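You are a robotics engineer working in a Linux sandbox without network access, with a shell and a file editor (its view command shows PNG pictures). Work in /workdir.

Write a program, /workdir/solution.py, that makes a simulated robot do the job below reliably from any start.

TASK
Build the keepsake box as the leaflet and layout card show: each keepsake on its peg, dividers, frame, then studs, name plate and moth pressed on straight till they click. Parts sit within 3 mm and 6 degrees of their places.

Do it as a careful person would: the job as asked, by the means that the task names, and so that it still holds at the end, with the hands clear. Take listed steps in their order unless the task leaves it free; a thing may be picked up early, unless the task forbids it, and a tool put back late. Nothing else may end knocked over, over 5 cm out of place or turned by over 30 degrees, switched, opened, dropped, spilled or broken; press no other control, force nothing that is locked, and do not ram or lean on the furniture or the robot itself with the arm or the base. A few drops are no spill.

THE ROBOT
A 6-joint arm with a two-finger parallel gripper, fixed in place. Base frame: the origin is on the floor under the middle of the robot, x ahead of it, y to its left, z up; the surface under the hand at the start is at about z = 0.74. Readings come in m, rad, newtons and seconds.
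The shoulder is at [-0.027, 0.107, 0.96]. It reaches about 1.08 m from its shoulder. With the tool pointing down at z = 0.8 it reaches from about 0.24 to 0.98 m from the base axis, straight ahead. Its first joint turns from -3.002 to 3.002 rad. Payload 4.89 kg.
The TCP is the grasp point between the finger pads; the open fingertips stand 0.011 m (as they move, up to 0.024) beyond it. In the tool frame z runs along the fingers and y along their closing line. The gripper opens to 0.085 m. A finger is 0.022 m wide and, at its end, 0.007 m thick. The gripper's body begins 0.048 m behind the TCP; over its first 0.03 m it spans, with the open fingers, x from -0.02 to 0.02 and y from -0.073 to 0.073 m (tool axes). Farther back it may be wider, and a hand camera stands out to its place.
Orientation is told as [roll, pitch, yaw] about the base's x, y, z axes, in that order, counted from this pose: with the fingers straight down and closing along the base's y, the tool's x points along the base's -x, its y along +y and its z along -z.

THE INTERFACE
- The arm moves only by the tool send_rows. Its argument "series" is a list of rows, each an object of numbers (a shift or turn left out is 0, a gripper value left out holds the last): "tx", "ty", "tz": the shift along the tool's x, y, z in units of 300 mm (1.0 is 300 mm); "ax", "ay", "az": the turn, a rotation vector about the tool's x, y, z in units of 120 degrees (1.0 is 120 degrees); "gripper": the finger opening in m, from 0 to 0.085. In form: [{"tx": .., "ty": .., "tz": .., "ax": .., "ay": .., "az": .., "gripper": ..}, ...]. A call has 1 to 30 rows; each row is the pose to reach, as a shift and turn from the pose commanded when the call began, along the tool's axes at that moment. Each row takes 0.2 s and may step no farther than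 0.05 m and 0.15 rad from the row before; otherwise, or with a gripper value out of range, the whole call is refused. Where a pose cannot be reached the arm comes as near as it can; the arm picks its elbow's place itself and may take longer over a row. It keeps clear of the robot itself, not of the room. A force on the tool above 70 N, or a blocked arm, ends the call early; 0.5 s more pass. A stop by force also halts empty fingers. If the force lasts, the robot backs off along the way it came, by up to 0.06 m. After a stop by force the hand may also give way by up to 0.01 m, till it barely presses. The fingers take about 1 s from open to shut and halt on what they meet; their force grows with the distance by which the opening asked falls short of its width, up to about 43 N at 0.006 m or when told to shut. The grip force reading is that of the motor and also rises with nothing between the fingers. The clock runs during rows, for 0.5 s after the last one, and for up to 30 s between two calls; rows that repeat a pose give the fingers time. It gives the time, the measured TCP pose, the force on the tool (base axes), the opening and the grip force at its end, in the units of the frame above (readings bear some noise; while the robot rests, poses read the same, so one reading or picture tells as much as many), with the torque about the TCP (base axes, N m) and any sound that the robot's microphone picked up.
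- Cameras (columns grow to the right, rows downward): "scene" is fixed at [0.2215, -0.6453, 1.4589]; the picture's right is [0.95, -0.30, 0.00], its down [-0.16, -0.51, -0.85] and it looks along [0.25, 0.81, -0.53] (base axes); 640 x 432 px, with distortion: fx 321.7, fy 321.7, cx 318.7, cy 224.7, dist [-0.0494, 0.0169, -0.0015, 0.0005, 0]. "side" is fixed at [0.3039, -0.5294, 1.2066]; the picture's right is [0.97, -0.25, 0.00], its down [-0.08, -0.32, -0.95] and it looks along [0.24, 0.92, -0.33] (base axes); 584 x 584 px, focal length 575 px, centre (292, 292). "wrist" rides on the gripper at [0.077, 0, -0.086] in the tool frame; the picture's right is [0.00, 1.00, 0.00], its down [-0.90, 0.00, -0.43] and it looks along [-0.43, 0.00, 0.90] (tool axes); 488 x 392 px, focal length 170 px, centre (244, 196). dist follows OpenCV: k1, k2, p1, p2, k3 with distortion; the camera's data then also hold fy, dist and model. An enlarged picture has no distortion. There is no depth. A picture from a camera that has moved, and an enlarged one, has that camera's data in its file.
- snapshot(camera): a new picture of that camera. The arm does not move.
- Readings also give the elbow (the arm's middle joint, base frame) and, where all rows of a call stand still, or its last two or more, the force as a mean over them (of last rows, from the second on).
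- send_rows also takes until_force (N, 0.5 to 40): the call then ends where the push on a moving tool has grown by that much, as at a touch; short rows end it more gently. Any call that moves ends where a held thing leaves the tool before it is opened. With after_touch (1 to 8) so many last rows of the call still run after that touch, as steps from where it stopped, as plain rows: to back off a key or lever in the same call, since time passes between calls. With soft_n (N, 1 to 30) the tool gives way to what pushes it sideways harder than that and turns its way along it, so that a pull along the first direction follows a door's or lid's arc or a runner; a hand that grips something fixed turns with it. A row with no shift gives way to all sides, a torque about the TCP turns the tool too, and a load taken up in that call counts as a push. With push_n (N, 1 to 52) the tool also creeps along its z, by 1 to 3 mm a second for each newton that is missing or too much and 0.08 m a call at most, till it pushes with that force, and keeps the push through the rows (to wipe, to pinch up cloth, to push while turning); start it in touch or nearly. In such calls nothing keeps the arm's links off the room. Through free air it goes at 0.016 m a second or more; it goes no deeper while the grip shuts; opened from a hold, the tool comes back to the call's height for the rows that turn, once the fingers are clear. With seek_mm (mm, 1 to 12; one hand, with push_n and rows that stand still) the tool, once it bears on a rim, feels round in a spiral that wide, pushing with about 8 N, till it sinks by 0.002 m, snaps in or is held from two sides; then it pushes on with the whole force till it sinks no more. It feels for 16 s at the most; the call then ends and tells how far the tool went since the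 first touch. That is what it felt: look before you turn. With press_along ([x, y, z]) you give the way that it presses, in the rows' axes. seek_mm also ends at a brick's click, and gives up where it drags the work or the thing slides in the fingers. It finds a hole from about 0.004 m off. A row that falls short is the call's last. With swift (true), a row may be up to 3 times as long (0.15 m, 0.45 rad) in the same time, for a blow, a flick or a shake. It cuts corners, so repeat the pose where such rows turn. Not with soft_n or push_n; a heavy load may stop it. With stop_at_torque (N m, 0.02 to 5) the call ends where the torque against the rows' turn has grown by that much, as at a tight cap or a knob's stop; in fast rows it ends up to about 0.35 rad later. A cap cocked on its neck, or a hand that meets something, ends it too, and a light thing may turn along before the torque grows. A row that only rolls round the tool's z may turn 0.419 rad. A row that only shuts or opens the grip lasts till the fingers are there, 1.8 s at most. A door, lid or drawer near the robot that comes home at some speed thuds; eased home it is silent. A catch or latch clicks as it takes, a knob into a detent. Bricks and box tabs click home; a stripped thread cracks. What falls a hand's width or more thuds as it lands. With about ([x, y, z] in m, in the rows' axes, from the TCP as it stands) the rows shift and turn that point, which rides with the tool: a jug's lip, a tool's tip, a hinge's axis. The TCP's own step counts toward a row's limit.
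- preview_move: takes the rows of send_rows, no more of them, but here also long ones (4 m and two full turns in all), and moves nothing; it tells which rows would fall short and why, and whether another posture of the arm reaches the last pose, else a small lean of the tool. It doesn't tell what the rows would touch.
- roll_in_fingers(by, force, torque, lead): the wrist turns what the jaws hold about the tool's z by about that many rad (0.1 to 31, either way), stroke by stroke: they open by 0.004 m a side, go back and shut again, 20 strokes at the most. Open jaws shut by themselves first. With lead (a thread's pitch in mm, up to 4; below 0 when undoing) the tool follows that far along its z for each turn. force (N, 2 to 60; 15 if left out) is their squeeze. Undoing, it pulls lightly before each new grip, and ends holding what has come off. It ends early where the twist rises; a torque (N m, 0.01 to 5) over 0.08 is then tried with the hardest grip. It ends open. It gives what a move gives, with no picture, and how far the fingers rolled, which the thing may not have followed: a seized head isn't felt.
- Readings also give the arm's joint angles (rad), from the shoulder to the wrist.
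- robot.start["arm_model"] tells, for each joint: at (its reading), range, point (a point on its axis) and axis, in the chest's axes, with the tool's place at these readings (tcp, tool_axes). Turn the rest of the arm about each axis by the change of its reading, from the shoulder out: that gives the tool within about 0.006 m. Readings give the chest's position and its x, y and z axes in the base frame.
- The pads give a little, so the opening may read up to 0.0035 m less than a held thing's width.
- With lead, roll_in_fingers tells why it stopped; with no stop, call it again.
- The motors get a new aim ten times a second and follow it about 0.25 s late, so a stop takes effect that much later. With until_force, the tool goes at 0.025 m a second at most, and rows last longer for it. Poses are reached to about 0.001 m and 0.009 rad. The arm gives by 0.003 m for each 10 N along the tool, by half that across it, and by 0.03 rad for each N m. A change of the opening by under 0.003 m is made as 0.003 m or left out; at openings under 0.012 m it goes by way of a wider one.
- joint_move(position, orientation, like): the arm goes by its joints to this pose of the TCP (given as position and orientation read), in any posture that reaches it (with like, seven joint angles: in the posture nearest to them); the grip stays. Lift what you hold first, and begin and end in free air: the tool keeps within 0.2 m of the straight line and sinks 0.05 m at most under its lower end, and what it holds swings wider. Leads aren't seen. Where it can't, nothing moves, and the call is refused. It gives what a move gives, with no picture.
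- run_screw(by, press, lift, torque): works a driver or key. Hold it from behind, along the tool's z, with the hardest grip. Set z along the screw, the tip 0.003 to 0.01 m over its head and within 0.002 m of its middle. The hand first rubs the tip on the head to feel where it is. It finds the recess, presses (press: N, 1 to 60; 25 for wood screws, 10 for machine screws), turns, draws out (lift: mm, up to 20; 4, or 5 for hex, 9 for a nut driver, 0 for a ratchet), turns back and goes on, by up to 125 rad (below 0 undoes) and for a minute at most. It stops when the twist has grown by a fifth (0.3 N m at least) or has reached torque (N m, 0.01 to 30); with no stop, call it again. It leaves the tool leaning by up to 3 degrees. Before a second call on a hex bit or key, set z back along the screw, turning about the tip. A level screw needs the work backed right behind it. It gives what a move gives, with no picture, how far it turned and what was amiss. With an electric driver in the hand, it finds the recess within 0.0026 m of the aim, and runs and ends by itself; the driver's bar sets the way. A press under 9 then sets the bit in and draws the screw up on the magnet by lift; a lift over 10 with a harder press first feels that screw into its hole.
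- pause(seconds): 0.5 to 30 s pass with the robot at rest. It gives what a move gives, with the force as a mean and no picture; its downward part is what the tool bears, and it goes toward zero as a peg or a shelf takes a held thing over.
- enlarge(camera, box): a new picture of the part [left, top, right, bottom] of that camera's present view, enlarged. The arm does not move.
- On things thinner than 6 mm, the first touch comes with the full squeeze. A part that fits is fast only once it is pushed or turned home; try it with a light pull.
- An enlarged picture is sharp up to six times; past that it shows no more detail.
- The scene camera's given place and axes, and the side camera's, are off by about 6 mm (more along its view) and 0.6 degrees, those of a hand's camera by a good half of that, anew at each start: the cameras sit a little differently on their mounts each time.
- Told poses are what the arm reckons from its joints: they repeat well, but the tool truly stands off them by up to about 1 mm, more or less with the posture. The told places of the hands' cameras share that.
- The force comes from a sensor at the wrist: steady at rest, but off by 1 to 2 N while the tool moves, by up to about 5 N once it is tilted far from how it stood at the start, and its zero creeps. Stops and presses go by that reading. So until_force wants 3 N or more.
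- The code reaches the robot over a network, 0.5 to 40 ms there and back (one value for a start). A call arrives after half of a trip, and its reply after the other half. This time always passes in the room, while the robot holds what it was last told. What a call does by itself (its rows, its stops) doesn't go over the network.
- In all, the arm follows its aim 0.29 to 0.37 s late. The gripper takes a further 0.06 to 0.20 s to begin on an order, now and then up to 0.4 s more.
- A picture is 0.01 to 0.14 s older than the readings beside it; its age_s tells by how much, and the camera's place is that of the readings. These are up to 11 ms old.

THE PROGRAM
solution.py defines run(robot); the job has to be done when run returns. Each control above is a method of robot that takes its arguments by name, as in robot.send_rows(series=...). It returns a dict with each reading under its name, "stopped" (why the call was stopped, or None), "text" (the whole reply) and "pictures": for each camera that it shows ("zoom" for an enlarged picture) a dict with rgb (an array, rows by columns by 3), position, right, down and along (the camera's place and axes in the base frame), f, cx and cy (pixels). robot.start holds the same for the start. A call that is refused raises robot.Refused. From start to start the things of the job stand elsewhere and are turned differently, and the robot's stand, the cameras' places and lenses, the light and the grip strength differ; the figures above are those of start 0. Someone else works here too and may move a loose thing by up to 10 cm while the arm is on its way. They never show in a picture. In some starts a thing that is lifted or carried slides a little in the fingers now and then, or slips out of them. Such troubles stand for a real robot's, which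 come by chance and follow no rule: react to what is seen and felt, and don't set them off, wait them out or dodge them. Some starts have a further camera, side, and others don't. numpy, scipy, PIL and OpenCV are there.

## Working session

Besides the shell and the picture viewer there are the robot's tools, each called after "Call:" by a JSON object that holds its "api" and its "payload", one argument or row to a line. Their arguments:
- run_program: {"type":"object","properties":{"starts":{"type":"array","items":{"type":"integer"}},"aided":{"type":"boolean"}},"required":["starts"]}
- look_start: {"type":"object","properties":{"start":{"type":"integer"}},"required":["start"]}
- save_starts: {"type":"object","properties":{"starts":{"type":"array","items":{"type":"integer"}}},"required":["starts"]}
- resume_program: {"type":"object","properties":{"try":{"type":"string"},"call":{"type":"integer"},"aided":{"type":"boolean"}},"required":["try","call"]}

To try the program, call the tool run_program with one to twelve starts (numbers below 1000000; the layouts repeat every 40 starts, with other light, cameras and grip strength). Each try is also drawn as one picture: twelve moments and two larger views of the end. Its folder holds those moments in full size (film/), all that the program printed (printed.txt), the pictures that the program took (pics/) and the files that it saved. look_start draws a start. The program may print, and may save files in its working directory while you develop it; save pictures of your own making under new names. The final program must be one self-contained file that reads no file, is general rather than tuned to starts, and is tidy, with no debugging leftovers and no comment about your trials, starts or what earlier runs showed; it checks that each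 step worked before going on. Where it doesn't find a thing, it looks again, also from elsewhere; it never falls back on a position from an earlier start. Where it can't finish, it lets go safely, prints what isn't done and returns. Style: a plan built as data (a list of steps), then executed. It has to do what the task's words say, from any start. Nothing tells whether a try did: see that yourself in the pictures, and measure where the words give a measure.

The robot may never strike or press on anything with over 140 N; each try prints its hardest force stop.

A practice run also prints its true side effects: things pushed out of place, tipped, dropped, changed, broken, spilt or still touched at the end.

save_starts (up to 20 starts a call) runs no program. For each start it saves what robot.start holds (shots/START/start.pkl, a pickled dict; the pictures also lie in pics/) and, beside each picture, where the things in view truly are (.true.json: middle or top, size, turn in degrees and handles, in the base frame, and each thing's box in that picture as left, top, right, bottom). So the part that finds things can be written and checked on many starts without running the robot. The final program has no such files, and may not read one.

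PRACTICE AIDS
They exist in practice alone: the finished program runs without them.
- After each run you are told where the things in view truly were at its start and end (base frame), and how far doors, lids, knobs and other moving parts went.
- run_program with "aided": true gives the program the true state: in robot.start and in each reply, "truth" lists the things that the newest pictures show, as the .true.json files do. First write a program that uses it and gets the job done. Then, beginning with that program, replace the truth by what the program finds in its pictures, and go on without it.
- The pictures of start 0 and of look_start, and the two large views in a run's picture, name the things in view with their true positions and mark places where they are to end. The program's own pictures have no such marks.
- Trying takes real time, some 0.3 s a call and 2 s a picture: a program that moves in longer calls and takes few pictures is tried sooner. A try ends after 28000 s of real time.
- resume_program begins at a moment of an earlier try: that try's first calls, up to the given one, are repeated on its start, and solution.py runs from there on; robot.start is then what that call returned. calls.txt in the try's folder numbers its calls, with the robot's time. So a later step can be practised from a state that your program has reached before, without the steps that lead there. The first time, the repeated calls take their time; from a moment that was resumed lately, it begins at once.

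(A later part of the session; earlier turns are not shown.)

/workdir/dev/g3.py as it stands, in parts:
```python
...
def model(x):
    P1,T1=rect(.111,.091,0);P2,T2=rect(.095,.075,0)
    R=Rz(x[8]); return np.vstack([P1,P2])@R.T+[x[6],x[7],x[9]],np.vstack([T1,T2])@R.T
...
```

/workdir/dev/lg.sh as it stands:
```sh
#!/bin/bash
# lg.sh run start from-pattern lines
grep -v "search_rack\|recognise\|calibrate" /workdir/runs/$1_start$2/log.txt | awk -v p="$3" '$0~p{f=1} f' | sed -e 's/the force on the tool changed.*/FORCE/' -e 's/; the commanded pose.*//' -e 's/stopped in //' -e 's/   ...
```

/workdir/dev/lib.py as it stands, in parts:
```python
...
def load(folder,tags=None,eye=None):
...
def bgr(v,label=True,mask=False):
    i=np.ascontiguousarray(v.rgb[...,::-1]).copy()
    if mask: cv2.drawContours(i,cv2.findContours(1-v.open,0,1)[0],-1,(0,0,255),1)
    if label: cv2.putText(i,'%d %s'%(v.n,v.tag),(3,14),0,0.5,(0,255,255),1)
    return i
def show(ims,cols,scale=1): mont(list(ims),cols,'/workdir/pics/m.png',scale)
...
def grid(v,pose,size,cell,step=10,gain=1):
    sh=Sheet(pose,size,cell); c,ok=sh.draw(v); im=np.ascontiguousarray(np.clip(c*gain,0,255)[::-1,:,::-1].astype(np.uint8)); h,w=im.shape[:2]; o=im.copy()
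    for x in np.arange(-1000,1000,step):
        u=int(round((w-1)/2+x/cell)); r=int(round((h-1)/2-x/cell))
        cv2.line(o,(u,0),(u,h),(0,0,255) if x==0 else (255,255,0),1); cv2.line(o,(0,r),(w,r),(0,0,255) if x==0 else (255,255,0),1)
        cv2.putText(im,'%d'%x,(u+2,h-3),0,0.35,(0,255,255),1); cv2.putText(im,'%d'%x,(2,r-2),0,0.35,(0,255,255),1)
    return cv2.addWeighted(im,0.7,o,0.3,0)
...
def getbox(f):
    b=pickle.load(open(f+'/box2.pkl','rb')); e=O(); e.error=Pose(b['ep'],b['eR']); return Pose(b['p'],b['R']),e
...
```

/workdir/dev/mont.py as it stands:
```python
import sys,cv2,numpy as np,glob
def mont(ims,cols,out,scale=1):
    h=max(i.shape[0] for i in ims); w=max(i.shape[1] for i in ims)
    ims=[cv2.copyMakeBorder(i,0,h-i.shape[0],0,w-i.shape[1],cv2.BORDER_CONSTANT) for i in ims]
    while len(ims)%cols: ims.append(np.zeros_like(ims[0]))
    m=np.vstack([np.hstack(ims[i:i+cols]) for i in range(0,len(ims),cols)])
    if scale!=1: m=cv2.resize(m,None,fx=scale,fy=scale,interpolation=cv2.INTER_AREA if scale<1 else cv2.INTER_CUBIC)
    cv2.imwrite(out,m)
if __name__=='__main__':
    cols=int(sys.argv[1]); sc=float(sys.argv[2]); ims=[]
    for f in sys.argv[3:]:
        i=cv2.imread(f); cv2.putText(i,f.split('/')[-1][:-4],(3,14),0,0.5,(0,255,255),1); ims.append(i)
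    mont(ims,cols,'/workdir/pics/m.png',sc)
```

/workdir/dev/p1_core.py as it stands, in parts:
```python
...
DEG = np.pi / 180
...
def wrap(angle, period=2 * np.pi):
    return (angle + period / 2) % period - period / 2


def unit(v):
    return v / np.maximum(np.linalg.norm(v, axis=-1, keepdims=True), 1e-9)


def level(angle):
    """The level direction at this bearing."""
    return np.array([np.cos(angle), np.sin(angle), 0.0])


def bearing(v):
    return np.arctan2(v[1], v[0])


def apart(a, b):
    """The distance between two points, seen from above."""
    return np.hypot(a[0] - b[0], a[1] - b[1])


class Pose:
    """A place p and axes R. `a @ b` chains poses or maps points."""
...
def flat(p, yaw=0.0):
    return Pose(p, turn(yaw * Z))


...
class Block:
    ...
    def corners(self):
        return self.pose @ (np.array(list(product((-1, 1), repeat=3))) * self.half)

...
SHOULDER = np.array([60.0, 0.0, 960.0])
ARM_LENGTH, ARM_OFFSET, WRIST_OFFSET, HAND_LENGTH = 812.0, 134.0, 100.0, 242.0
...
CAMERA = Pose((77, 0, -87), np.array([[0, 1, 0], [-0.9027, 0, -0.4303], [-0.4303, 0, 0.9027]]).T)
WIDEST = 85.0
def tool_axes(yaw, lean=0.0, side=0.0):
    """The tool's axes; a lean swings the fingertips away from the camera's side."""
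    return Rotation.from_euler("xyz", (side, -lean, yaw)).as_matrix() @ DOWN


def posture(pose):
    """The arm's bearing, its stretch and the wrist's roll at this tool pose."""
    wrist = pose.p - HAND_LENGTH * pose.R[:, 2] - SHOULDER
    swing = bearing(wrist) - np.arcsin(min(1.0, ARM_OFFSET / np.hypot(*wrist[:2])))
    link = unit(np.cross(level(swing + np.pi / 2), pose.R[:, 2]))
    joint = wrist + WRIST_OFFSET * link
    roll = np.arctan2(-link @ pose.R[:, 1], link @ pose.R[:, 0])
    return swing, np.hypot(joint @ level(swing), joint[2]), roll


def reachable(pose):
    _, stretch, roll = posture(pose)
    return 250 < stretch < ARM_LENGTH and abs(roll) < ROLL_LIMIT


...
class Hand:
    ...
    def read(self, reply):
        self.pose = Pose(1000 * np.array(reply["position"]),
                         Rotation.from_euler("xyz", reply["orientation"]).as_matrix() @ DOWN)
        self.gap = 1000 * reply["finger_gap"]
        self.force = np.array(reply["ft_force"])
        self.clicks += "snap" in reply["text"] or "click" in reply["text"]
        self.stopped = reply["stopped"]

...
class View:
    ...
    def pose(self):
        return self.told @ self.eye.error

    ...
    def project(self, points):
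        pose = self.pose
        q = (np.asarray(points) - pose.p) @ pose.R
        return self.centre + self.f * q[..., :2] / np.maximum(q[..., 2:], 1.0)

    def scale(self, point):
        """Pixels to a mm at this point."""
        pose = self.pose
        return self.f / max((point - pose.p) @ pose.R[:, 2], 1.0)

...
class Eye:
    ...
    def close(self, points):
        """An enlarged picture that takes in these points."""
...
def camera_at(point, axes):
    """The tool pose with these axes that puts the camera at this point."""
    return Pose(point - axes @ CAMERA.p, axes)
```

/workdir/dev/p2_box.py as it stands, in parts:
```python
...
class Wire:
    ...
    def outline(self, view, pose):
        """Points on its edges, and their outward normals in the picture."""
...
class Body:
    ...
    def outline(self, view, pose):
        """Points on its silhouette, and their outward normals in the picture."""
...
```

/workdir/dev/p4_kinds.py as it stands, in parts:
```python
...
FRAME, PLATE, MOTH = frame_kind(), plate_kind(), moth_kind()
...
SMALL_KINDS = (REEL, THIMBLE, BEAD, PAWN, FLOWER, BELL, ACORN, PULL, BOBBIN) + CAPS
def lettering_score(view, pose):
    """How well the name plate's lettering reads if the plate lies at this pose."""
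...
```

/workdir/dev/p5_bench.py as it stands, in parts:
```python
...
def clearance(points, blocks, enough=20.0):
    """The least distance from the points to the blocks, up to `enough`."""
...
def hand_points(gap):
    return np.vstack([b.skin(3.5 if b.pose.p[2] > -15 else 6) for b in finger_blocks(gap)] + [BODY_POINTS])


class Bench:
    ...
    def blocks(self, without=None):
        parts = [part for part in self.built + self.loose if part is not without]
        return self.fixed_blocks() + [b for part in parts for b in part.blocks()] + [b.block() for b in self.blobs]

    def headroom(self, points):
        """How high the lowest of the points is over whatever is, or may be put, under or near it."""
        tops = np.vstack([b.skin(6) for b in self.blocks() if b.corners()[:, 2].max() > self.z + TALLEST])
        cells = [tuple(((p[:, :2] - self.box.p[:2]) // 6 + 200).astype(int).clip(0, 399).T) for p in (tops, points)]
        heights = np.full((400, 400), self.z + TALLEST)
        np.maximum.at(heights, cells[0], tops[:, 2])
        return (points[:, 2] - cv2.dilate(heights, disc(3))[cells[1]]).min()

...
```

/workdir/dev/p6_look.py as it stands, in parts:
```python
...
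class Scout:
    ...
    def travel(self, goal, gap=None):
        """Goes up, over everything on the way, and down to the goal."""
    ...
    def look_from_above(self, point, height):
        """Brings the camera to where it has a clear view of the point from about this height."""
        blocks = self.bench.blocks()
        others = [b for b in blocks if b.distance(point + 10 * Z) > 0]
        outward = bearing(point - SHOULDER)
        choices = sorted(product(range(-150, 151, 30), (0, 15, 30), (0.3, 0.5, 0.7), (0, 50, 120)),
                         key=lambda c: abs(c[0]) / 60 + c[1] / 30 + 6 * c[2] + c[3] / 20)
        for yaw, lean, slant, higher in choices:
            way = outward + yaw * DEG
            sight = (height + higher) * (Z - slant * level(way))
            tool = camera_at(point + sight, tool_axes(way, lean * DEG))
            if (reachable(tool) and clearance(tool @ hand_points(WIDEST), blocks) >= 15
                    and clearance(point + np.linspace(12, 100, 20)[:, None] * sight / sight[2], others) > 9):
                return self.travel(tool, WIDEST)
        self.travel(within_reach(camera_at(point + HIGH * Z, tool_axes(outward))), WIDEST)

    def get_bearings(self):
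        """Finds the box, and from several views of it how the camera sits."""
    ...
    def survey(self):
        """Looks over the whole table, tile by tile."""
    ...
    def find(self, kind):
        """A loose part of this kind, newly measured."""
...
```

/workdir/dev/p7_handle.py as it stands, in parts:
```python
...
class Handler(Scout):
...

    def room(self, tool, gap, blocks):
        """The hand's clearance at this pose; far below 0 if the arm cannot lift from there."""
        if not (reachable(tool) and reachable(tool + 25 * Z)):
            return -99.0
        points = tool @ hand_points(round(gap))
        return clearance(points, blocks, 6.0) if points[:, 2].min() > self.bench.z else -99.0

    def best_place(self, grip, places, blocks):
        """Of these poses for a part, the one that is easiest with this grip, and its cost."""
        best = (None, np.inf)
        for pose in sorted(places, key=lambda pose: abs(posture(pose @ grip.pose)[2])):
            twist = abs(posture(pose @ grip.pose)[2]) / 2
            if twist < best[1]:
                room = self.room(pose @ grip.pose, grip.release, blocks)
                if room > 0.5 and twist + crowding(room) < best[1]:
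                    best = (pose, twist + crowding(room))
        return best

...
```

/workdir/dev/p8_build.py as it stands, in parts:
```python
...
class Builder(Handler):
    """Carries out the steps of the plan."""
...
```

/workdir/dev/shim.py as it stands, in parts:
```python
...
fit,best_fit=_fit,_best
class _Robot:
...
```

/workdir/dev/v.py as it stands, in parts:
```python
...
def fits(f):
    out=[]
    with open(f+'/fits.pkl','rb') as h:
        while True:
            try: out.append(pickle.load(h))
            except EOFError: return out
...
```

```bash
cd /workdir && dev/lg.sh 023 7 "STEP name" 75 | cut -c1-120; for s in 0 1 4 7 8 9; do grep -A12 "STEP long\|STEP short\|STEP frame" runs/023_start$s/log.txt >/dev/null; awk '/STEP long/{f=1} /STEP stud/{f=0} f' runs/023_start$s/log.txt | grep "lower ->" | awk '{printf "%s ",$NF}'; echo; done
```

```text
[580|750] == STEP name plate [ 0. -80. 49.5] real 584
[583|754] found [309.98 858.94 739.84] yaw -113.5 up 1.00
[583|754] grip cost 0.0 [ 0. 0. 25.] lean 0 rock 0 play 12 seat True
[585|756] fit v195 measure<pick PLATE share 0.57 d(tool) [-0.06 -0.27 0. ] dyaw -0.23 
[585|756] fit v195 measure<pick PLATE share 0.55 d(tool) [-1.3 -0.09 -0.01] dyaw -0.18 
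[589|763] rows 8 {'until_force': 5} z 765.1 gap 30.4 F [ 0.5 -0.2 0.7] 
[590|763] fit v196 measure<pick PLATE share 0.62 d(tool) [-0.36 0.1 -0. ] dyaw -0.18 
[590|763] fit v196 measure<pick PLATE share 0.68 d(tool) [-0.36 0.08 -0. ] dyaw -0.07 
[592|765] fit v197 measure<pick PLATE share 0.46 d(tool) [-0.09 0.12 -0. ] dyaw -0.61 
[592|765] fit v197 measure<pick PLATE share 0.50 d(tool) [-0.06 -0.07 -0. ] dyaw -0.48 
[593|766] held gap 18.8 [-0.43 -0.07 25.56] nominal [ 0. 0. 25.]
[598|776] fit v198 check_hold<aim_at_tip PLATE share 0.42 d(tool) [0. 0. 0.3] dyaw 0.00 
[599|776] fit v199 aim_at_tip<thread_on PIN share 0.75 d(tool) [ 0.34 0.21 -0. ] dyaw 0.00 
[603|782] rows 5 {'until_force': 5} z 816.6 gap 18.8 F [0.1 0.5 1.5] row 5: the force on the tool cha 
[603|782] lower -> 1.7
[606|785] fit v200 measure<confirm PLATE share 0.43 d(tool) [-0.96 -0.12 0. ] dyaw 0.18 
[606|785] fit v200 measure<confirm PLATE share 0.51 d(tool) [-0.97 -0.11 0. ] dyaw 0.16 
[609|789] rows 4 {'until_force': 4} z 825.6 gap 0.0 F [0.5 0.4 1.6] row 4: the force on the tool cha 
[610|790] rows 2 {} z 825.3 gap 0.0 F [-0.7 -0.4 9.2] 
[611|791] rows 2 {} z 823.9 gap 0.0 F [-1.1 -0.1 16.3] 
[612|792] rows 2 {} z 823.8 gap 0.0 F [-4.3 -2.9 24.1] 
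[613|793] rows 2 {} z 823.7 gap 0.0 F [-6.3 -4. 33.4] 
[614|794] rows 2 {} z 823.6 gap 0.0 F [-8.5 -5.3 42.9] 
[615|796] rows 2 {} z 823.6 gap 0.0 F [-8.5 -5.1 51.4] 
[616|797] rows 2 {} z 823.5 gap 0.0 F [-10.7 -6.4 60.6] 
[620|802] rows 4 {'until_force': 4} z 824.4 gap 0.0 F [0.3 0.3 1.2] row 4: the force on the tool cha 
[621|803] rows 2 {} z 824.3 gap 0.0 F [-1.6 -0.9 9.6] 
[622|804] rows 2 {} z 824.1 gap 0.0 F [-3.8 -2. 19.1] 
[623|805] rows 2 {} z 824.0 gap 0.0 F [-5.8 -3.6 28.7] 
[624|806] rows 2 {} z 823.9 gap 0.0 F [-8. -4.9 37.6] 
[625|808] rows 2 {} z 823.9 gap 0.0 F [-9.3 -6. 44.6] 
[626|808] rows 2 {} z 823.9 gap 0.0 F [-11.4 -7.2 53.9] 
[630|814] rows 4 {'until_force': 4} z 824.3 gap 0.0 F [0.5 0.5 1.6] row 4: the force on the tool cha 
[631|815] rows 2 {} z 824.2 gap 0.0 F [-1.6 -1. 10.1] 
[632|816] rows 2 {} z 824.0 gap 0.0 F [-3.7 -2.2 19.3] 
[633|817] rows 2 {} z 823.9 gap 0.0 F [-5.7 -3.6 28.8] 
[634|818] rows 2 {} z 823.8 gap 0.0 F [-7.8 -4.8 38.4] 
[635|819] rows 2 {} z 823.7 gap 0.0 F [-9.3 -6.2 45.1] 
[636|820] rows 2 {} z 823.6 gap 0.0 F [-11.6 -7.6 54.5] 
[637|822] SKIP it does not click
[637|822] == STEP moth [ 0. 80. 49.5] real 686
[640|826] found [731.96 505.23 739.84] yaw 33.0 up 1.00
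[640|826] grip cost 0.0 [ 0. 1.2 24.54] lean 0 rock 0 play 12 seat True
[642|828] fit v203 measure<pick MOTH share 0.58 d(tool) [-0.08 -0.34 -0. ] dyaw 0.32 
[642|828] fit v203 measure<pick MOTH share 0.65 d(tool) [ 0.01 -0.34 -0. ] dyaw 0.14 
[646|835] rows 8 {'until_force': 5} z 764.7 gap 41.5 F [-0.2 0.1 0.2] 
[647|835] fit v204 measure<pick MOTH share 0.58 d(tool) [-0.08 0.1 -0. ] dyaw 0.25 
[647|835] fit v204 measure<pick MOTH share 0.63 d(tool) [-0.09 0.07 -0. ] dyaw 0.16 
[649|836] fit v205 measure<pick MOTH share 0.56 d(tool) [ 0.45 -0.37 0. ] dyaw -0.74 up 0.3
[649|836] fit v205 measure<pick MOTH share 0.57 d(tool) [ 0.33 -0.4 0. ] dyaw -0.56 up 0.3
[650|838] held gap 29.6 [ 0.25 -1.6 25.07] nominal [ 0. -1.2 24.54]
[654|844] fit v206 check_hold<aim_at_tip MOTH share 0.50 d(tool) [-0. -0. -0.26] dyaw 0.00 
[655|844] fit v207 aim_at_tip<thread_on PIN share 0.86 d(tool) [-0.16 0.16 -0. ] dyaw 0.00 
[657|847] rows 5 {'until_force': 5} z 821.6 gap 29.6 F [0.2 0.4 1.3] row 5: the force on the tool cha 
[657|847] lower -> 7.2
[659|850] rows 4 {'until_force': 5} z 821.6 gap 29.6 F [-0.1 -0.2 1.2] row 4: the force on the tool cha 
[659|850] lower -> 7.2
[661|852] rows 4 {'until_force': 5} z 821.6 gap 29.6 F [0.2 0.5 1.2] row 4: the force on the tool cha 
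[661|852] lower -> 7.2
[663|854] rows 4 {'until_force': 5} z 821.6 gap 29.6 F [0.3 0.6 1. ] row 4: the force on the tool cha 
[663|854] lower -> 7.2
[665|857] rows 4 {'until_force': 5} z 821.5 gap 29.6 F [0.2 0.2 0.8] row 4: the force on the tool cha 
[665|857] lower -> 7.1
[666|858] !! TROUBLE in thread_on it does not go on
[666|858] recover
[667|859] set_aside
[669|866] rows 9 {'until_force': 4} z 764.4 gap 29.6 F [ 0.1 -0.4 0.8] row 9: the force on the tool cha 
[671|868] look_round
[676|872] found [604.83 647.5 739.84] yaw 45.2 up 1.00
[676|872] grip cost 0.0 [ 0. 1.2 24.54] lean 0 rock 0 play 12 seat True
[678|874] fit v211 measure<pick MOTH share 0.62 d(tool) [-0.17 -0.15 -0. ] dyaw 0.09 
[678|874] fit v211 measure<pick MOTH share 0.61 d(tool) [-0.11 -0.15 -0. ] dyaw -0.32 
[682|881] rows 8 {'until_force': 5} z 764.4 gap 41.5 F [0. 0.4 0.5] 
[683|881] fit v212 measure<pick MOTH share 0.64 d(tool) [0.12 0.06 0. ] dyaw -0.31 
[683|881] fit v212 measure<pick MOTH share 0.60 d(tool) [0.09 0.02 0. ] dyaw -0.30 
4.0 -0.5 3.2 -0.5 4.1 -0.5 3.3 -0.5 -0.1 
3.3 -0.4 2.7 -0.5 3.1 -0.8 3.8 -0.8 0.1 
3.9 -0.6 3.2 -0.6 4.2 -0.5 4.0 -0.6 -2.2 
2.9 -0.5 2.8 -0.2 3.0 -0.5 3.0 -0.4 -1.1 
3.3 -0.3 3.4 -0.5 3.6 -0.4 3.0 -0.5 0.2 
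3.8 -0.7 2.6 -0.3 3.5 -0.4 3.4 -0.9 -0.8 
```

```bash
cd /workdir && for s in 8 1 4 9; do echo == $s; dev/lg.sh 023 $s "STEP name" 150 | grep -v "fit v.*measure<pick" | grep -v "rows.*until" | cut -c1-105 | head -26; done; python3 dev/v.py 4 0.75 023:7:196,197,199,200,204,205,206,207
```

```text
== 8
[517|690] == STEP name plate [ 0. -80. 49.5] real 526
[520|695] found [ 879.46 -204.62 739.76] yaw 69.9 up 1.00
[520|695] grip cost 0.0 [ 0. 0. 25.] lean 0 rock 0 play 12 seat True
[530|708] held gap 18.7 [-0.41 -0.01 25.74] nominal [ 0. 0. 25.]
[536|722] fit v169 check_hold<aim_at_tip PLATE share 0.38 d(tool) [ 0. -0. 0.16] dyaw 0.00 
[537|722] fit v170 aim_at_tip<thread_on PIN share 0.74 d(tool) [ 0.81 -1.06 -0. ] dyaw 0.00 
[541|728] lower -> 1.9
[544|732] fit v171 measure<confirm PLATE share 0.43 d(tool) [-0.38 -0.53 -0. ] dyaw 0.09 
[544|732] fit v171 measure<confirm PLATE share 0.45 d(tool) [-0.39 0.08 -0. ] dyaw 0.30 
[548|737] rows 2 {} z 825.1 gap 0.0 F [-0.6 0.8 10.2] 
[549|738] rows 2 {} z 824.0 gap 0.0 F [-3.2 4. 19. ] heard: snap
[550|739] -> None [ -0.41 -80.99 49.5 ]
[550|739] == STEP moth [ 0. 80. 49.5] real 570
[576|765] fit v188 look_at_rack<survey LONG share 0.10 d(tool) [ 4.38 -1.49 -0.01] dyaw -2.86 
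[576|765] fit v188 look_at_rack<survey SHORT share 0.12 d(tool) [ 4.37 -1.49 -0.01] dyaw -2.87 
[576|765] fit v188 look_at_rack<survey LONG share 0.10 d(tool) [ 7.38 -2.52 -0.02] dyaw -2.99 
[576|765] fit v188 look_at_rack<survey SHORT share 0.12 d(tool) [ 7.38 -2.52 -0.02] dyaw -3.00 
[576|765] fit v188 look_at_rack<survey LONG share 0.10 d(tool) [-7.38 2.52 0.02] dyaw -3.05 
[576|765] fit v188 look_at_rack<survey SHORT share 0.13 d(tool) [10.36 -3.53 -0.03] dyaw -2.87 
[576|765] fit v188 look_at_rack<survey LONG share 0.09 d(tool) [-0.41 0.14 0. ] dyaw -2.89 
[576|765] fit v188 look_at_rack<survey SHORT share 0.12 d(tool) [-8.66 2.95 0.02] dyaw -3.08 
[576|765] survey 4 blobs 2 boards True []
[579|769] found [ 711.88 -419.77 739.76] yaw 144.3 up 1.00
[579|769] grip cost 0.0 [ 0. 1.2 24.54] lean 0 rock 0 play 12 seat True
[589|781] held gap 29.6 [ 0.06 1.22 24.64] nominal [ 0. 1.2 24.54]
[593|788] fit v194 check_hold<aim_at_tip MOTH share 0.53 d(tool) [-0. 0. 0.02] dyaw 0.00 
== 1
[612|785] == STEP name plate [ 0. -80. 49.5] real 619
[615|789] found [453.86 746.19 740.35] yaw -51.5 up 1.00
[615|789] grip cost 0.0 [ 0. 0. 25.] lean 0 rock 0 play 12 seat True
[625|803] held gap 18.7 [ 0.54 0.09 25.96] nominal [ 0. 0. 25.]
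[627|807] rows 20 {} z 837.9 gap 0.0 F [-0.1 0.6 0.8] row 13: the held thing left the 
[627|807] !! TROUBLE in travel a move was stopped: row 13: the held thing left the tool
[627|807] recover
[628|808] look_round
[633|815] found [354.95 450.94 740.35] yaw -90.0 up 1.00
[633|815] grip cost 0.0 [ 0. 0. 25.] lean 0 rock 0 play 12 seat True
[643|827] held gap 18.7 [-0.07 0.05 24.95] nominal [ 0. 0. 25.]
[647|834] fit v214 check_hold<aim_at_tip PLATE share 0.44 d(tool) [ 0. -0. 0.54] dyaw 0.00 
[648|834] fit v215 aim_at_tip<thread_on PIN share 0.78 d(tool) [ 0.21 -0.33 -0. ] dyaw 0.00 
[652|840] lower -> 2.1
[655|843] fit v216 measure<confirm PLATE share 0.47 d(tool) [-0.58 0.26 0. ] dyaw -0.71 
[655|843] fit v216 measure<confirm PLATE share 0.51 d(tool) [-2.82 -0.08 0.01] dyaw 0.04 
[655|843] !! TROUBLE in confirm it is not seen in its place
[655|843] recover
[656|844] look_round
[684|872] fit v234 look_at_rack<survey LONG share 0.10 d(tool) [ 8.63 -5.39 0.03] dyaw -2.78 
[684|872] fit v234 look_at_rack<survey SHORT share 0.12 d(tool) [ 8.61 -5.38 0.03] dyaw -2.71 
[684|872] fit v234 look_at_rack<survey LONG share 0.09 d(tool) [ 0.36 -0.23 0. ] dyaw -2.72 
[684|872] fit v234 look_at_rack<survey SHORT share 0.12 d(tool) [ 0.37 -0.23 0. ] dyaw -2.65 
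[684|872] fit v234 look_at_rack<survey LONG share 0.10 d(tool) [-0.77 0.48 -0. ] dyaw -3.14 
[684|872] fit v234 look_at_rack<survey SHORT share 0.11 d(tool) [-0.77 0.48 -0. ] dyaw -3.10 
[684|872] fit v234 look_at_rack<survey LONG share 0.10 d(tool) [-1.93 1.2 -0.01] dyaw -2.89 
== 4
[679|866] == STEP name plate [ 0. -80. 49.5] real 661
[682|870] found [515.87 774.32 740.2 ] yaw 75.3 up 1.00
[682|870] grip cost 0.0 [ 0. 0. 25.] lean 0 rock 0 play 12 seat True
[692|882] held gap 18.8 [ 0.86 0.25 24.29] nominal [ 0. 0. 25.]
[697|892] fit v239 check_hold<aim_at_tip PLATE share 0.30 d(tool) [-0. 0. -0.28] dyaw 0.00 up 0.3
[698|892] fit v240 aim_at_tip<thread_on PIN share 0.65 d(tool) [ 0.68 -0.69 -0.01] dyaw 0.00 
[702|898] lower -> 1.9
[705|901] fit v241 measure<confirm PLATE share 0.43 d(tool) [-0.85 -0.78 -0.01] dyaw 0.10 
[705|901] fit v241 measure<confirm PLATE share 0.46 d(tool) [-2.89 -0.18 -0.01] dyaw 0.44 
[705|901] !! TROUBLE in confirm it is not seen in its place
[705|901] recover
[706|902] look_round
[734|928] fit v259 look_at_rack<survey LONG share 0.09 d(tool) [ 2.8 -0.91 -0.75] dyaw -0.18 
[734|928] fit v259 look_at_rack<survey SHORT share 0.11 d(tool) [ 2.8 -0.91 -0.75] dyaw -0.12 
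[734|928] fit v259 look_at_rack<survey LONG share 0.10 d(tool) [ 1.51 -0.49 -0.4 ] dyaw -0.00 
[734|928] fit v259 look_at_rack<survey SHORT share 0.12 d(tool) [ 1.52 -0.5 -0.41] dyaw -0.04 
[734|928] fit v259 look_at_rack<survey LONG share 0.10 d(tool) [ 0.46 -0.15 -0.12] dyaw -0.05 
[734|928] fit v259 look_at_rack<survey SHORT share 0.12 d(tool) [ 0.46 -0.15 -0.12] dyaw -0.08 
[734|928] fit v259 look_at_rack<survey LONG share 0.10 d(tool) [-0.61 0.2 0.16] dyaw 0.05 
[734|928] fit v259 look_at_rack<survey SHORT share 0.12 d(tool) [-0.62 0.2 0.17] dyaw 0.16 
[734|928] survey 2 blobs 2 boards True []
[734|928] SKIP it was not found
[734|928] == STEP moth [ 0. 80. 49.5] real 708
[737|931] found [725. 406.66 740.2 ] yaw -155.7 up 1.00
[737|931] grip cost 0.0 [ 0. 1.2 24.54] lean 0 rock 0 play 12 seat True
[747|942] held gap 29.6 [-0.25 1.08 24.9 ] nominal [ 0. 1.2 24.54]
== 9
[539|653] == STEP name plate [ 0. -80. 49.5] real 506
[542|656] found [652.39 678.93 739.55] yaw 49.6 up 1.00
[542|656] grip cost 0.0 [ 0. 0. 25.] lean 0 rock 0 play 12 seat True
[552|667] held gap 19.2 [ 0.46 -0.21 24.95] nominal [ 0. 0. 25.]
[557|677] fit v208 check_hold<aim_at_tip PLATE share 0.34 d(tool) [ 0. 0. -0.43] dyaw 0.00 up 0.4
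[558|677] fit v209 aim_at_tip<thread_on PIN share 0.72 d(tool) [0.66 0.24 0. ] dyaw 0.00 
[562|682] lower -> 6.7
[564|685] lower -> 2.3
[567|687] fit v210 measure<confirm PLATE share 0.46 d(tool) [-1.55 0.11 -0.01] dyaw -0.36 
[567|687] fit v210 measure<confirm PLATE share 0.46 d(tool) [-1.55 -0.14 -0.01] dyaw 0.35 
[571|692] rows 2 {} z 825.1 gap 0.0 F [-2.1 -0.8 8.6] 
[572|693] rows 2 {} z 824.0 gap 0.0 F [-3.6 -2.4 16.3] heard: snap
[573|695] -> None [ -0.51 -79.65 49.49]
[573|695] == STEP moth [ 0. 80. 49.5] real 548
[577|700] found [469.66 845.8 739.55] yaw -97.0 up 1.00
[577|700] grip cost 1.9 [ 2.8 1.2 26.61] lean 15 rock 0 play 12 seat False
[587|712] held gap 29.6 [ 3.72 1.51 26.58] nominal [ 4.18 1.2 26.43]
[587|712] set_aside
[592|721] look_round
[597|725] found [380.33 775.39 739.55] yaw -120.1 up 1.00
[597|725] grip cost 0.0 [ 0. 1.2 24.54] lean 0 rock 0 play 12 seat True
[607|737] held gap 29.6 [-0.19 1.34 24.25] nominal [ 0. 1.2 24.54]
[612|746] fit v222 check_hold<aim_at_tip MOTH share 0.49 d(tool) [ 0. 0. -0.08] dyaw 0.00 up 0.3
[613|746] fit v223 aim_at_tip<thread_on PIN share 0.82 d(tool) [ 0.48 -0.41 0. ] dyaw 0.00 
[617|752] lower -> 7.7
[619|754] lower -> 7.4
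```

View /workdir/pics/m.png

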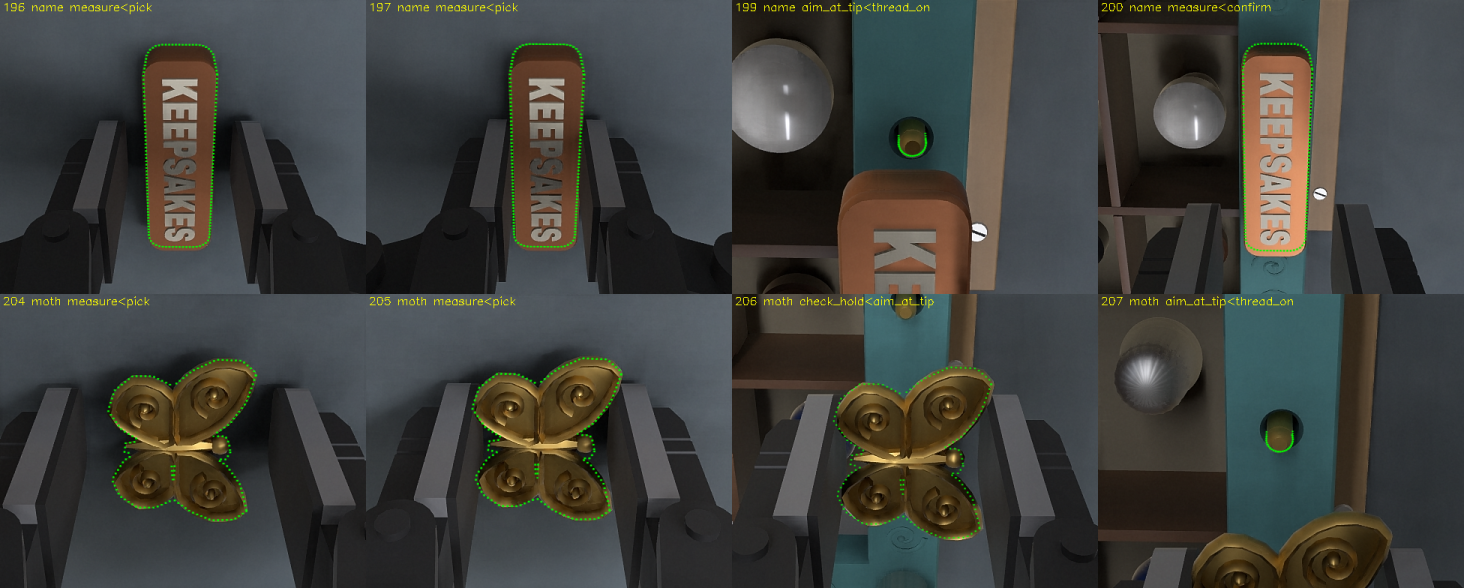

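```bash
cd /workdir && cat > /tmp/a.py <<'EOF'
exec(open('/workdir/dev/v.py').read().split("if __name__")[0])
ims=[]
for s in (0,1,4,7,8,9):
    f='runs/023_start%d'%s; F=fits(f); box,_=getbox(f)
    q=[q for q in F if q['shape']=='PLATE' and 'confirm' in q['who']][-1]
    v=load(f,[q['v']])[0]
    ims.append(grid(v,box@Pose((0,-80,60)),(90,50),0.25,step=100))
    Q=[q for q in F if q['shape']=='PLATE' and 'recognise' in q['who']]
    for q in Q[1::2]:
        v=load(f,[q['v']])[0]; P=Pose(q['p'],q['R'])
        print(s,q['v'],'%.2f'%q['share'],['%.2f'%lettering_score(v,w) for w in (P,P@flat((0,0,0),np.pi))])
show(ims,3,1)
EOF
python3 /tmp/a.py; dev/lg.sh 023 0 "STEP name" 60 | grep -v "fit v.*measure<pick" | grep -v "rows.*until" | cut -c1-105 | head -22
```

```text
0 28 0.00 ['0.02', '-0.02']
0 177 0.70 ['0.10', '0.27']
0 183 0.71 ['0.11', '0.28']
1 28 0.00 ['0.06', '0.01']
1 204 0.56 ['0.20', '0.57']
1 210 0.58 ['0.19', '0.63']
4 28 0.00 ['-0.03', '-0.05']
4 34 0.00 ['0.02', '-0.02']
4 235 0.59 ['0.69', '0.16']
7 28 0.00 ['0.08', '0.04']
7 194 0.65 ['0.11', '0.28']
8 28 0.00 ['-0.02', '-0.04']
8 165 0.50 ['0.26', '0.22']
9 28 0.00 ['0.09', '0.03']
9 204 0.58 ['0.50', '-0.10']
[563|751] == STEP name plate [ 0. -80. 49.5] real 594
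[566|754] found [517.87 665.53 739.6 ] yaw -116.5 up 1.00
[566|754] grip cost 0.0 [ 0. 0. 25.] lean 0 rock 0 play 12 seat True
[576|766] held gap 19.2 [ 0.35 0.23 25. ] nominal [ 0. 0. 25.]
[577|767] rows 4 {} z 837.7 gap 0.0 F [ 0.5 -0.9 0. ] row 4: the held thing left the t 
[577|767] !! TROUBLE in travel a move was stopped: row 4: the held thing left the tool
[577|767] recover
[578|768] look_round
[583|773] found [506.96 665.32 739.6 ] yaw -113.0 up 1.00
[583|773] grip cost 0.0 [ 0. 0. 25.] lean 0 rock 0 play 12 seat True
[591|781] held gap 18.7 [ 0.09 0.35 25.3 ] nominal [ 0. 0. 25.]
[596|790] fit v187 check_hold<aim_at_tip PLATE share 0.48 d(tool) [ 0. -0. -0.26] dyaw 0.00 
[597|790] fit v188 aim_at_tip<thread_on PIN share 0.76 d(tool) [ 0.04 0.85 -0. ] dyaw 0.00 
[599|794] lower -> 2.3
[602|796] fit v189 measure<confirm PLATE share 0.45 d(tool) [-2.54 -0.11 0.01] dyaw -1.09 
[602|796] fit v189 measure<confirm PLATE share 0.54 d(tool) [-0.43 -0.05 0. ] dyaw -0.80 
[606|801] rows 2 {} z 825.2 gap 0.0 F [-1.6 -1.7 9.4] 
[607|802] rows 2 {} z 825.0 gap 0.0 F [-3.7 -2.8 19.1] 
[608|804] rows 2 {} z 824.7 gap 0.0 F [-5.1 -4.1 25.9] 
[609|805] rows 2 {} z 823.5 gap 0.0 F [-4.5 -3.2 32.8] 
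[610|806] rows 2 {} z 823.4 gap 0.0 F [-8.4 -4. 42.4] 
[611|807] rows 2 {} z 823.3 gap 0.0 F [-8.5 -6.4 51.2] 
```

View /workdir/pics/m.png

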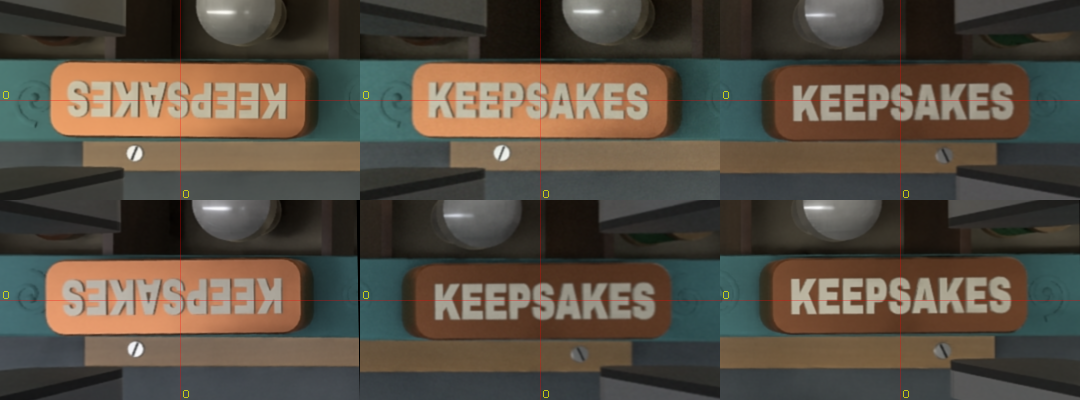

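```bash
cd /workdir
python3 - <<'EOF'
def sub(f,a,b,n=1):
    s=open(f).read(); assert s.count(a)>=1,(f,a); open(f,'w').write(s.replace(a,b) if n==0 else s.replace(a,b,n))
f='dev/p1_core.py'
sub(f,'''def posture(pose):
    """The arm's bearing, its stretch and the wrist's roll at this tool pose."""
    wrist = pose.p - HAND_LENGTH * pose.R[:, 2] - SHOULDER
    swing = bearing(wrist) - np.arcsin(min(1.0, ARM_OFFSET / np.hypot(*wrist[:2])))
    link = unit(np.cross(level(swing + np.pi / 2), pose.R[:, 2]))
    joint = wrist + WRIST_OFFSET * link
    roll = np.arctan2(-link @ pose.R[:, 1], link @ pose.R[:, 0])
    return swing, np.hypot(joint @ level(swing), joint[2]), roll
''','''def wrist_joints(pose):
    """The middles of the wrist's three joints at this tool pose, from the hand back."""
    last = pose.p - HAND_LENGTH * pose.R[:, 2]
    swing = bearing(last - SHOULDER) - np.arcsin(min(1.0, ARM_OFFSET / apart(last, SHOULDER)))
    left = level(swing + np.pi / 2)
    middle = last + WRIST_OFFSET * unit(np.cross(left, pose.R[:, 2]))
    return np.array([last, middle, middle - ARM_OFFSET * left])


def posture(pose):
    """The arm's bearing, its stretch and the wrist's roll at this tool pose."""
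    last, middle, first = wrist_joints(pose)
    link = middle - last
    return (bearing(middle - first) - np.pi / 2, np.linalg.norm(first - SHOULDER),
            np.arctan2(-link @ pose.R[:, 1], link @ pose.R[:, 0]))
''')
f='dev/p5_bench.py'
sub(f,'''    def headroom(self''','''    def room(self, tool, gap, blocks, enough=6.0):
        """The hand's clearance at this pose; far below 0 if the arm cannot get there or lift from there."""
        if not (reachable(tool) and reachable(tool + 25 * Z)):
            return -99.0
        points, joints = tool @ hand_points(round(gap)), wrist_joints(tool)
        if points[:, 2].min() < self.z or joints[:, 2].min() < self.z + 80 or clearance(joints, blocks, 75) < 75:
            return -99.0
        return clearance(points, blocks, enough)

    def headroom(self''')
f='dev/p7_handle.py'
s=open(f).read()
a=s.index('    def room('); b=s.index('    def best_place')
s=s[:a]+s[b:]
s=s.replace('self.room(','self.bench.room(')
open(f,'w').write(s)
sub('dev/p6_look.py','''            if (reachable(tool) and clearance(tool @ hand_points(WIDEST), blocks) >= 15
''','''            if (self.bench.room(tool, WIDEST, blocks, 15) >= 15
''')
EOF
cat > dev/t_x.py <<'EOF'
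    def run(robot):
        b=Builder(_Robot(robot)); b.get_bearings(); b.survey(); bench=b.bench; out=[]
        for kind in SMALL_KINDS:
            _STEP[0]=kind.name.split()[0]
            try: part=b.find(kind)
            except Exception as e: print(kind.name,e); continue
            p=part.pose.p; blocks=bench.blocks(); others=bench.blocks(without=part); done=[]; ids=[]
            for az in np.arange(0,360,15)*DEG+part.pose.yaw:
                sight=-105*level(az)+58*Z
                tool=camera_at(p+sight,tool_axes(az+np.pi,40*DEG))
                tool=camera_at(p+sight,tool_axes(az,40*DEG))
                if all(abs(wrap(az-d))>50*DEG for d in done) and bench.room(tool,85,blocks)>=6 and clearance(p+np.linspace(0.15,1,20)[:,None]*sight,others)>8:
                    b.travel(tool,85); done.append(az); ids.append(b.eye.close(part.corners(5)).n)
            b.travel(camera_at(p+(0,0,0)+170*Z-20*level(bearing(p)),tool_axes(bearing(p))),85); ids.append(b.eye.close(part.corners(5)).n)
            out.append((kind.name,part.pose.p,part.pose.R,ids)); print(kind.name,len(ids),end='; ')
        _pk.dump(out,open('model.pkl','wb'))
EOF
dev/build.sh shim.py t_x.py; python3 -c "
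exec(open('dev/lib.py').read())
R=tool_axes(0,40*DEG); print(R@CAMERA.p, R@CAMERA.R[:,2], R[:,2]); t=camera_at(np.array([-105,0,58.]),R); print((t@hand_points(85))[:,2].min(), t.p)"
```

```text
[-114.91    0.     17.15] [ 0.91  0.   -0.41] [ 0.64  0.   -0.77]
25.81125347952313 [ 9.91  0.   40.85]
```

Call:
{"api": "run_program", "payload": {
  "starts": [0,3]
}}

```text
start 0: the program ran to its end; ended at 417 s after 280 calls; force stops 0; side effects: none; picture: runs/024_start0/film.png
truly, at the start (base frame, m): long divider middle [0.805, 0.364, 0.76], turned -45.0 degrees; short divider middle [0.781, 0.34, 0.76], turned -45.0 degrees; long divider middle [0.855, 0.414, 0.76], turned -45.0 degrees; short divider middle [0.83, 0.389, 0.76], turned -45.0 degrees; red thread reel middle [0.786, 0.106, 0.754], turned -2.0 degrees; silver thimble middle [0.763, 0.28, 0.752], turned -10.0 degrees; blue melon bead middle [0.617, 0.189, 0.75], turned 100.0 degrees; chess pawn middle [0.56, 0.285, 0.755], turned -172.0 degrees; clay flower middle [0.701, 0.268, 0.751], turned -169.0 degrees; brass bell middle [0.656, 0.348, 0.754], turned -34.0 degrees; wooden acorn middle [0.696, 0.596, 0.754], turned -41.0 degrees; china drawer pull middle [0.796, 0.171, 0.752], turned -158.0 degrees; green thread bobbin middle [0.694, 0.126, 0.75], turned -178.0 degrees; face frame middle [0.27, 0.699, 0.746], turned 54.0 degrees; corner stud middle [0.366, 0.842, 0.745], turned 40.0 degrees; corner stud middle [0.741, 0.538, 0.745], turned 121.0 degrees
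truly, at the end (base frame, m): long divider middle [0.805, 0.364, 0.76], turned -45.0 degrees; short divider middle [0.781, 0.34, 0.76], turned -45.0 degrees; long divider middle [0.855, 0.414, 0.76], turned -45.0 degrees; short divider middle [0.83, 0.389, 0.76], turned -45.0 degrees; red thread reel middle [0.786, 0.106, 0.754], turned -2.0 degrees; silver thimble middle [0.763, 0.28, 0.752], turned -10.0 degrees; blue melon bead middle [0.617, 0.189, 0.75], turned 100.0 degrees; chess pawn middle [0.56, 0.285, 0.755], turned -172.0 degrees; clay flower middle [0.701, 0.268, 0.751], turned -169.0 degrees; brass bell middle [0.656, 0.348, 0.754], turned -34.0 degrees; wooden acorn middle [0.696, 0.596, 0.754], turned -41.0 degrees; china drawer pull middle [0.796, 0.171, 0.752], turned -158.0 degrees; green thread bobbin middle [0.694, 0.126, 0.75], turned -178.0 degrees; face frame middle [0.27, 0.699, 0.746], turned 54.0 degrees; corner stud middle [0.366, 0.842, 0.745], turned 40.0 degrees; corner stud middle [0.636, 0.637, 0.745], turned -133.0 degrees
reel 5; thimble 2; bead 7; pawn 5; flower 7; bell 4; acorn 5; pull 5; bobbin 7; stud 6; name plate 4; moth 2;

start 3: the program ran to its end; ended at 392 s after 284 calls; force stops 0; side effects: none; picture: runs/024_start3/film.png
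truly, at the start (base frame, m): long divider middle [0.876, 0.293, 0.76], turned -45.0 degrees; short divider middle [0.851, 0.269, 0.76], turned -45.0 degrees; long divider middle [0.926, 0.343, 0.76], turned -45.0 degrees; short divider middle [0.901, 0.318, 0.76], turned -45.0 degrees; red thread reel middle [0.856, 0.104, 0.754], turned -33.0 degrees; silver thimble middle [0.735, 0.248, 0.752], turned -71.0 degrees; blue melon bead middle [0.643, 0.203, 0.75], turned 45.0 degrees; chess pawn middle [0.811, 0.405, 0.755], turned -53.0 degrees; clay flower middle [0.83, 0.166, 0.751], turned 134.0 degrees; brass bell middle [0.723, 0.138, 0.754], turned 12.0 degrees; wooden acorn middle [0.551, 0.256, 0.754], turned -87.0 degrees; china drawer pull middle [0.822, 0.48, 0.752], turned -111.0 degrees; green thread bobbin middle [0.698, 0.216, 0.75], turned 17.0 degrees; face frame middle [0.356, 0.638, 0.746], turned 135.0 degrees; corner stud middle [0.422, 0.433, 0.745], turned -141.0 degrees; corner stud middle [0.529, 0.771, 0.745], turned -45.0 degrees
truly, at the end (base frame, m): long divider middle [0.876, 0.293, 0.76], turned -45.0 degrees; short divider middle [0.851, 0.269, 0.76], turned -45.0 degrees; long divider middle [0.926, 0.343, 0.76], turned -45.0 degrees; short divider middle [0.901, 0.318, 0.76], turned -45.0 degrees; red thread reel middle [0.856, 0.104, 0.754], turned -33.0 degrees; silver thimble middle [0.735, 0.248, 0.752], turned -71.0 degrees; blue melon bead middle [0.643, 0.203, 0.75], turned 45.0 degrees; chess pawn middle [0.811, 0.405, 0.755], turned -53.0 degrees; clay flower middle [0.83, 0.166, 0.751], turned 134.0 degrees; brass bell middle [0.723, 0.138, 0.754], turned 12.0 degrees; wooden acorn middle [0.551, 0.256, 0.754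], turned -87.0 degrees; china drawer pull middle [0.822, 0.48, 0.752], turned -111.0 degrees; green thread bobbin middle [0.698, 0.216, 0.75], turned 17.0 degrees; face frame middle [0.356, 0.638, 0.746], turned 135.0 degrees; corner stud middle [0.422, 0.433, 0.745], turned -141.0 degrees; corner stud middle [0.529, 0.771, 0.745], turned -45.0 degrees
reel 5; thimble 5; bead 5; pawn 2; flower 5; bell 7; acorn 6; pull 3; bobbin 5; stud 1; name plate 5; moth 4;
```

```bash
cd /workdir && cat > dev/a_model.py <<'EOF'
exec(open('/workdir/dev/lib.py').read())
K={k.name:k for k in SMALL_KINDS}
def data():
    D={}
    for s in (0,3):
        f='/workdir/runs/024_start%d'%s
        for name,p,R,ids in pickle.load(open(f+'/model.pkl','rb')):
            D.setdefault(name,[]).append((Pose(p,R),load(f,ids)))
    return D
def crop(v,shape,pose,size=330,r=19,over=True):
    c=v.project(pose@(0,0,shape.points[:,2].max()/2)); k=size/(2*r*v.scale(pose.p))
    M=np.array([[k,0,size/2-k*c[0]],[0,k,size/2-k*c[1]]]); im=cv2.warpAffine(bgr(v,False),M,(size,size),flags=cv2.INTER_CUBIC)
    im=np.clip(255*(im/255.)**0.7,0,255).astype(np.uint8)
    if over:
        for u in v.project(pose@shape.outline(v,pose)[0])@M[:,:2].T+M[:,2]: cv2.circle(im,tuple(np.round(u*8).astype(int)),7,(0,255,0),-1,cv2.LINE_AA,3)
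    return im
if __name__=='__main__':
    D=data(); ims=[]
    for name,L in D.items():
        pose,V=max(L,key=lambda l:len(l[1])); k=K[name]
        p2,sh=fit(V,k.shape,pose,k.freedom,(2,1,0.7)); print(name,len(V),'%.2f'%sh,p2.p-pose.p)
        ims.append(crop(V[0],k.shape,p2,r=36 if k is PLATE else 24 if k is MOTH else 19))
    show(ims,4,1)
EOF
python3 dev/a_model.py
```

```text
reel 5 0.74 [-0.05  0.25  0.  ]
thimble 5 0.82 [ 0.3  -0.03  0.  ]
bead 7 0.65 [0.64 0.51 0.  ]
pawn 5 0.68 [-0.06  0.12  0.  ]
flower 7 0.44 [0.   0.31 0.  ]
bell 7 0.75 [-0.02  0.11  0.  ]
acorn 6 0.60 [-0.47 -0.52  0.  ]
pull 5 0.69 [ 0.08 -0.03  0.  ]
bobbin 7 0.72 [-0.27  0.22  0.  ]
stud 6 0.67 [-0.05  0.09  0.  ]
name plate 5 0.38 [0.03 0.07 0.  ]
moth 4 0.38 [-0.06  0.04  0.  ]
```

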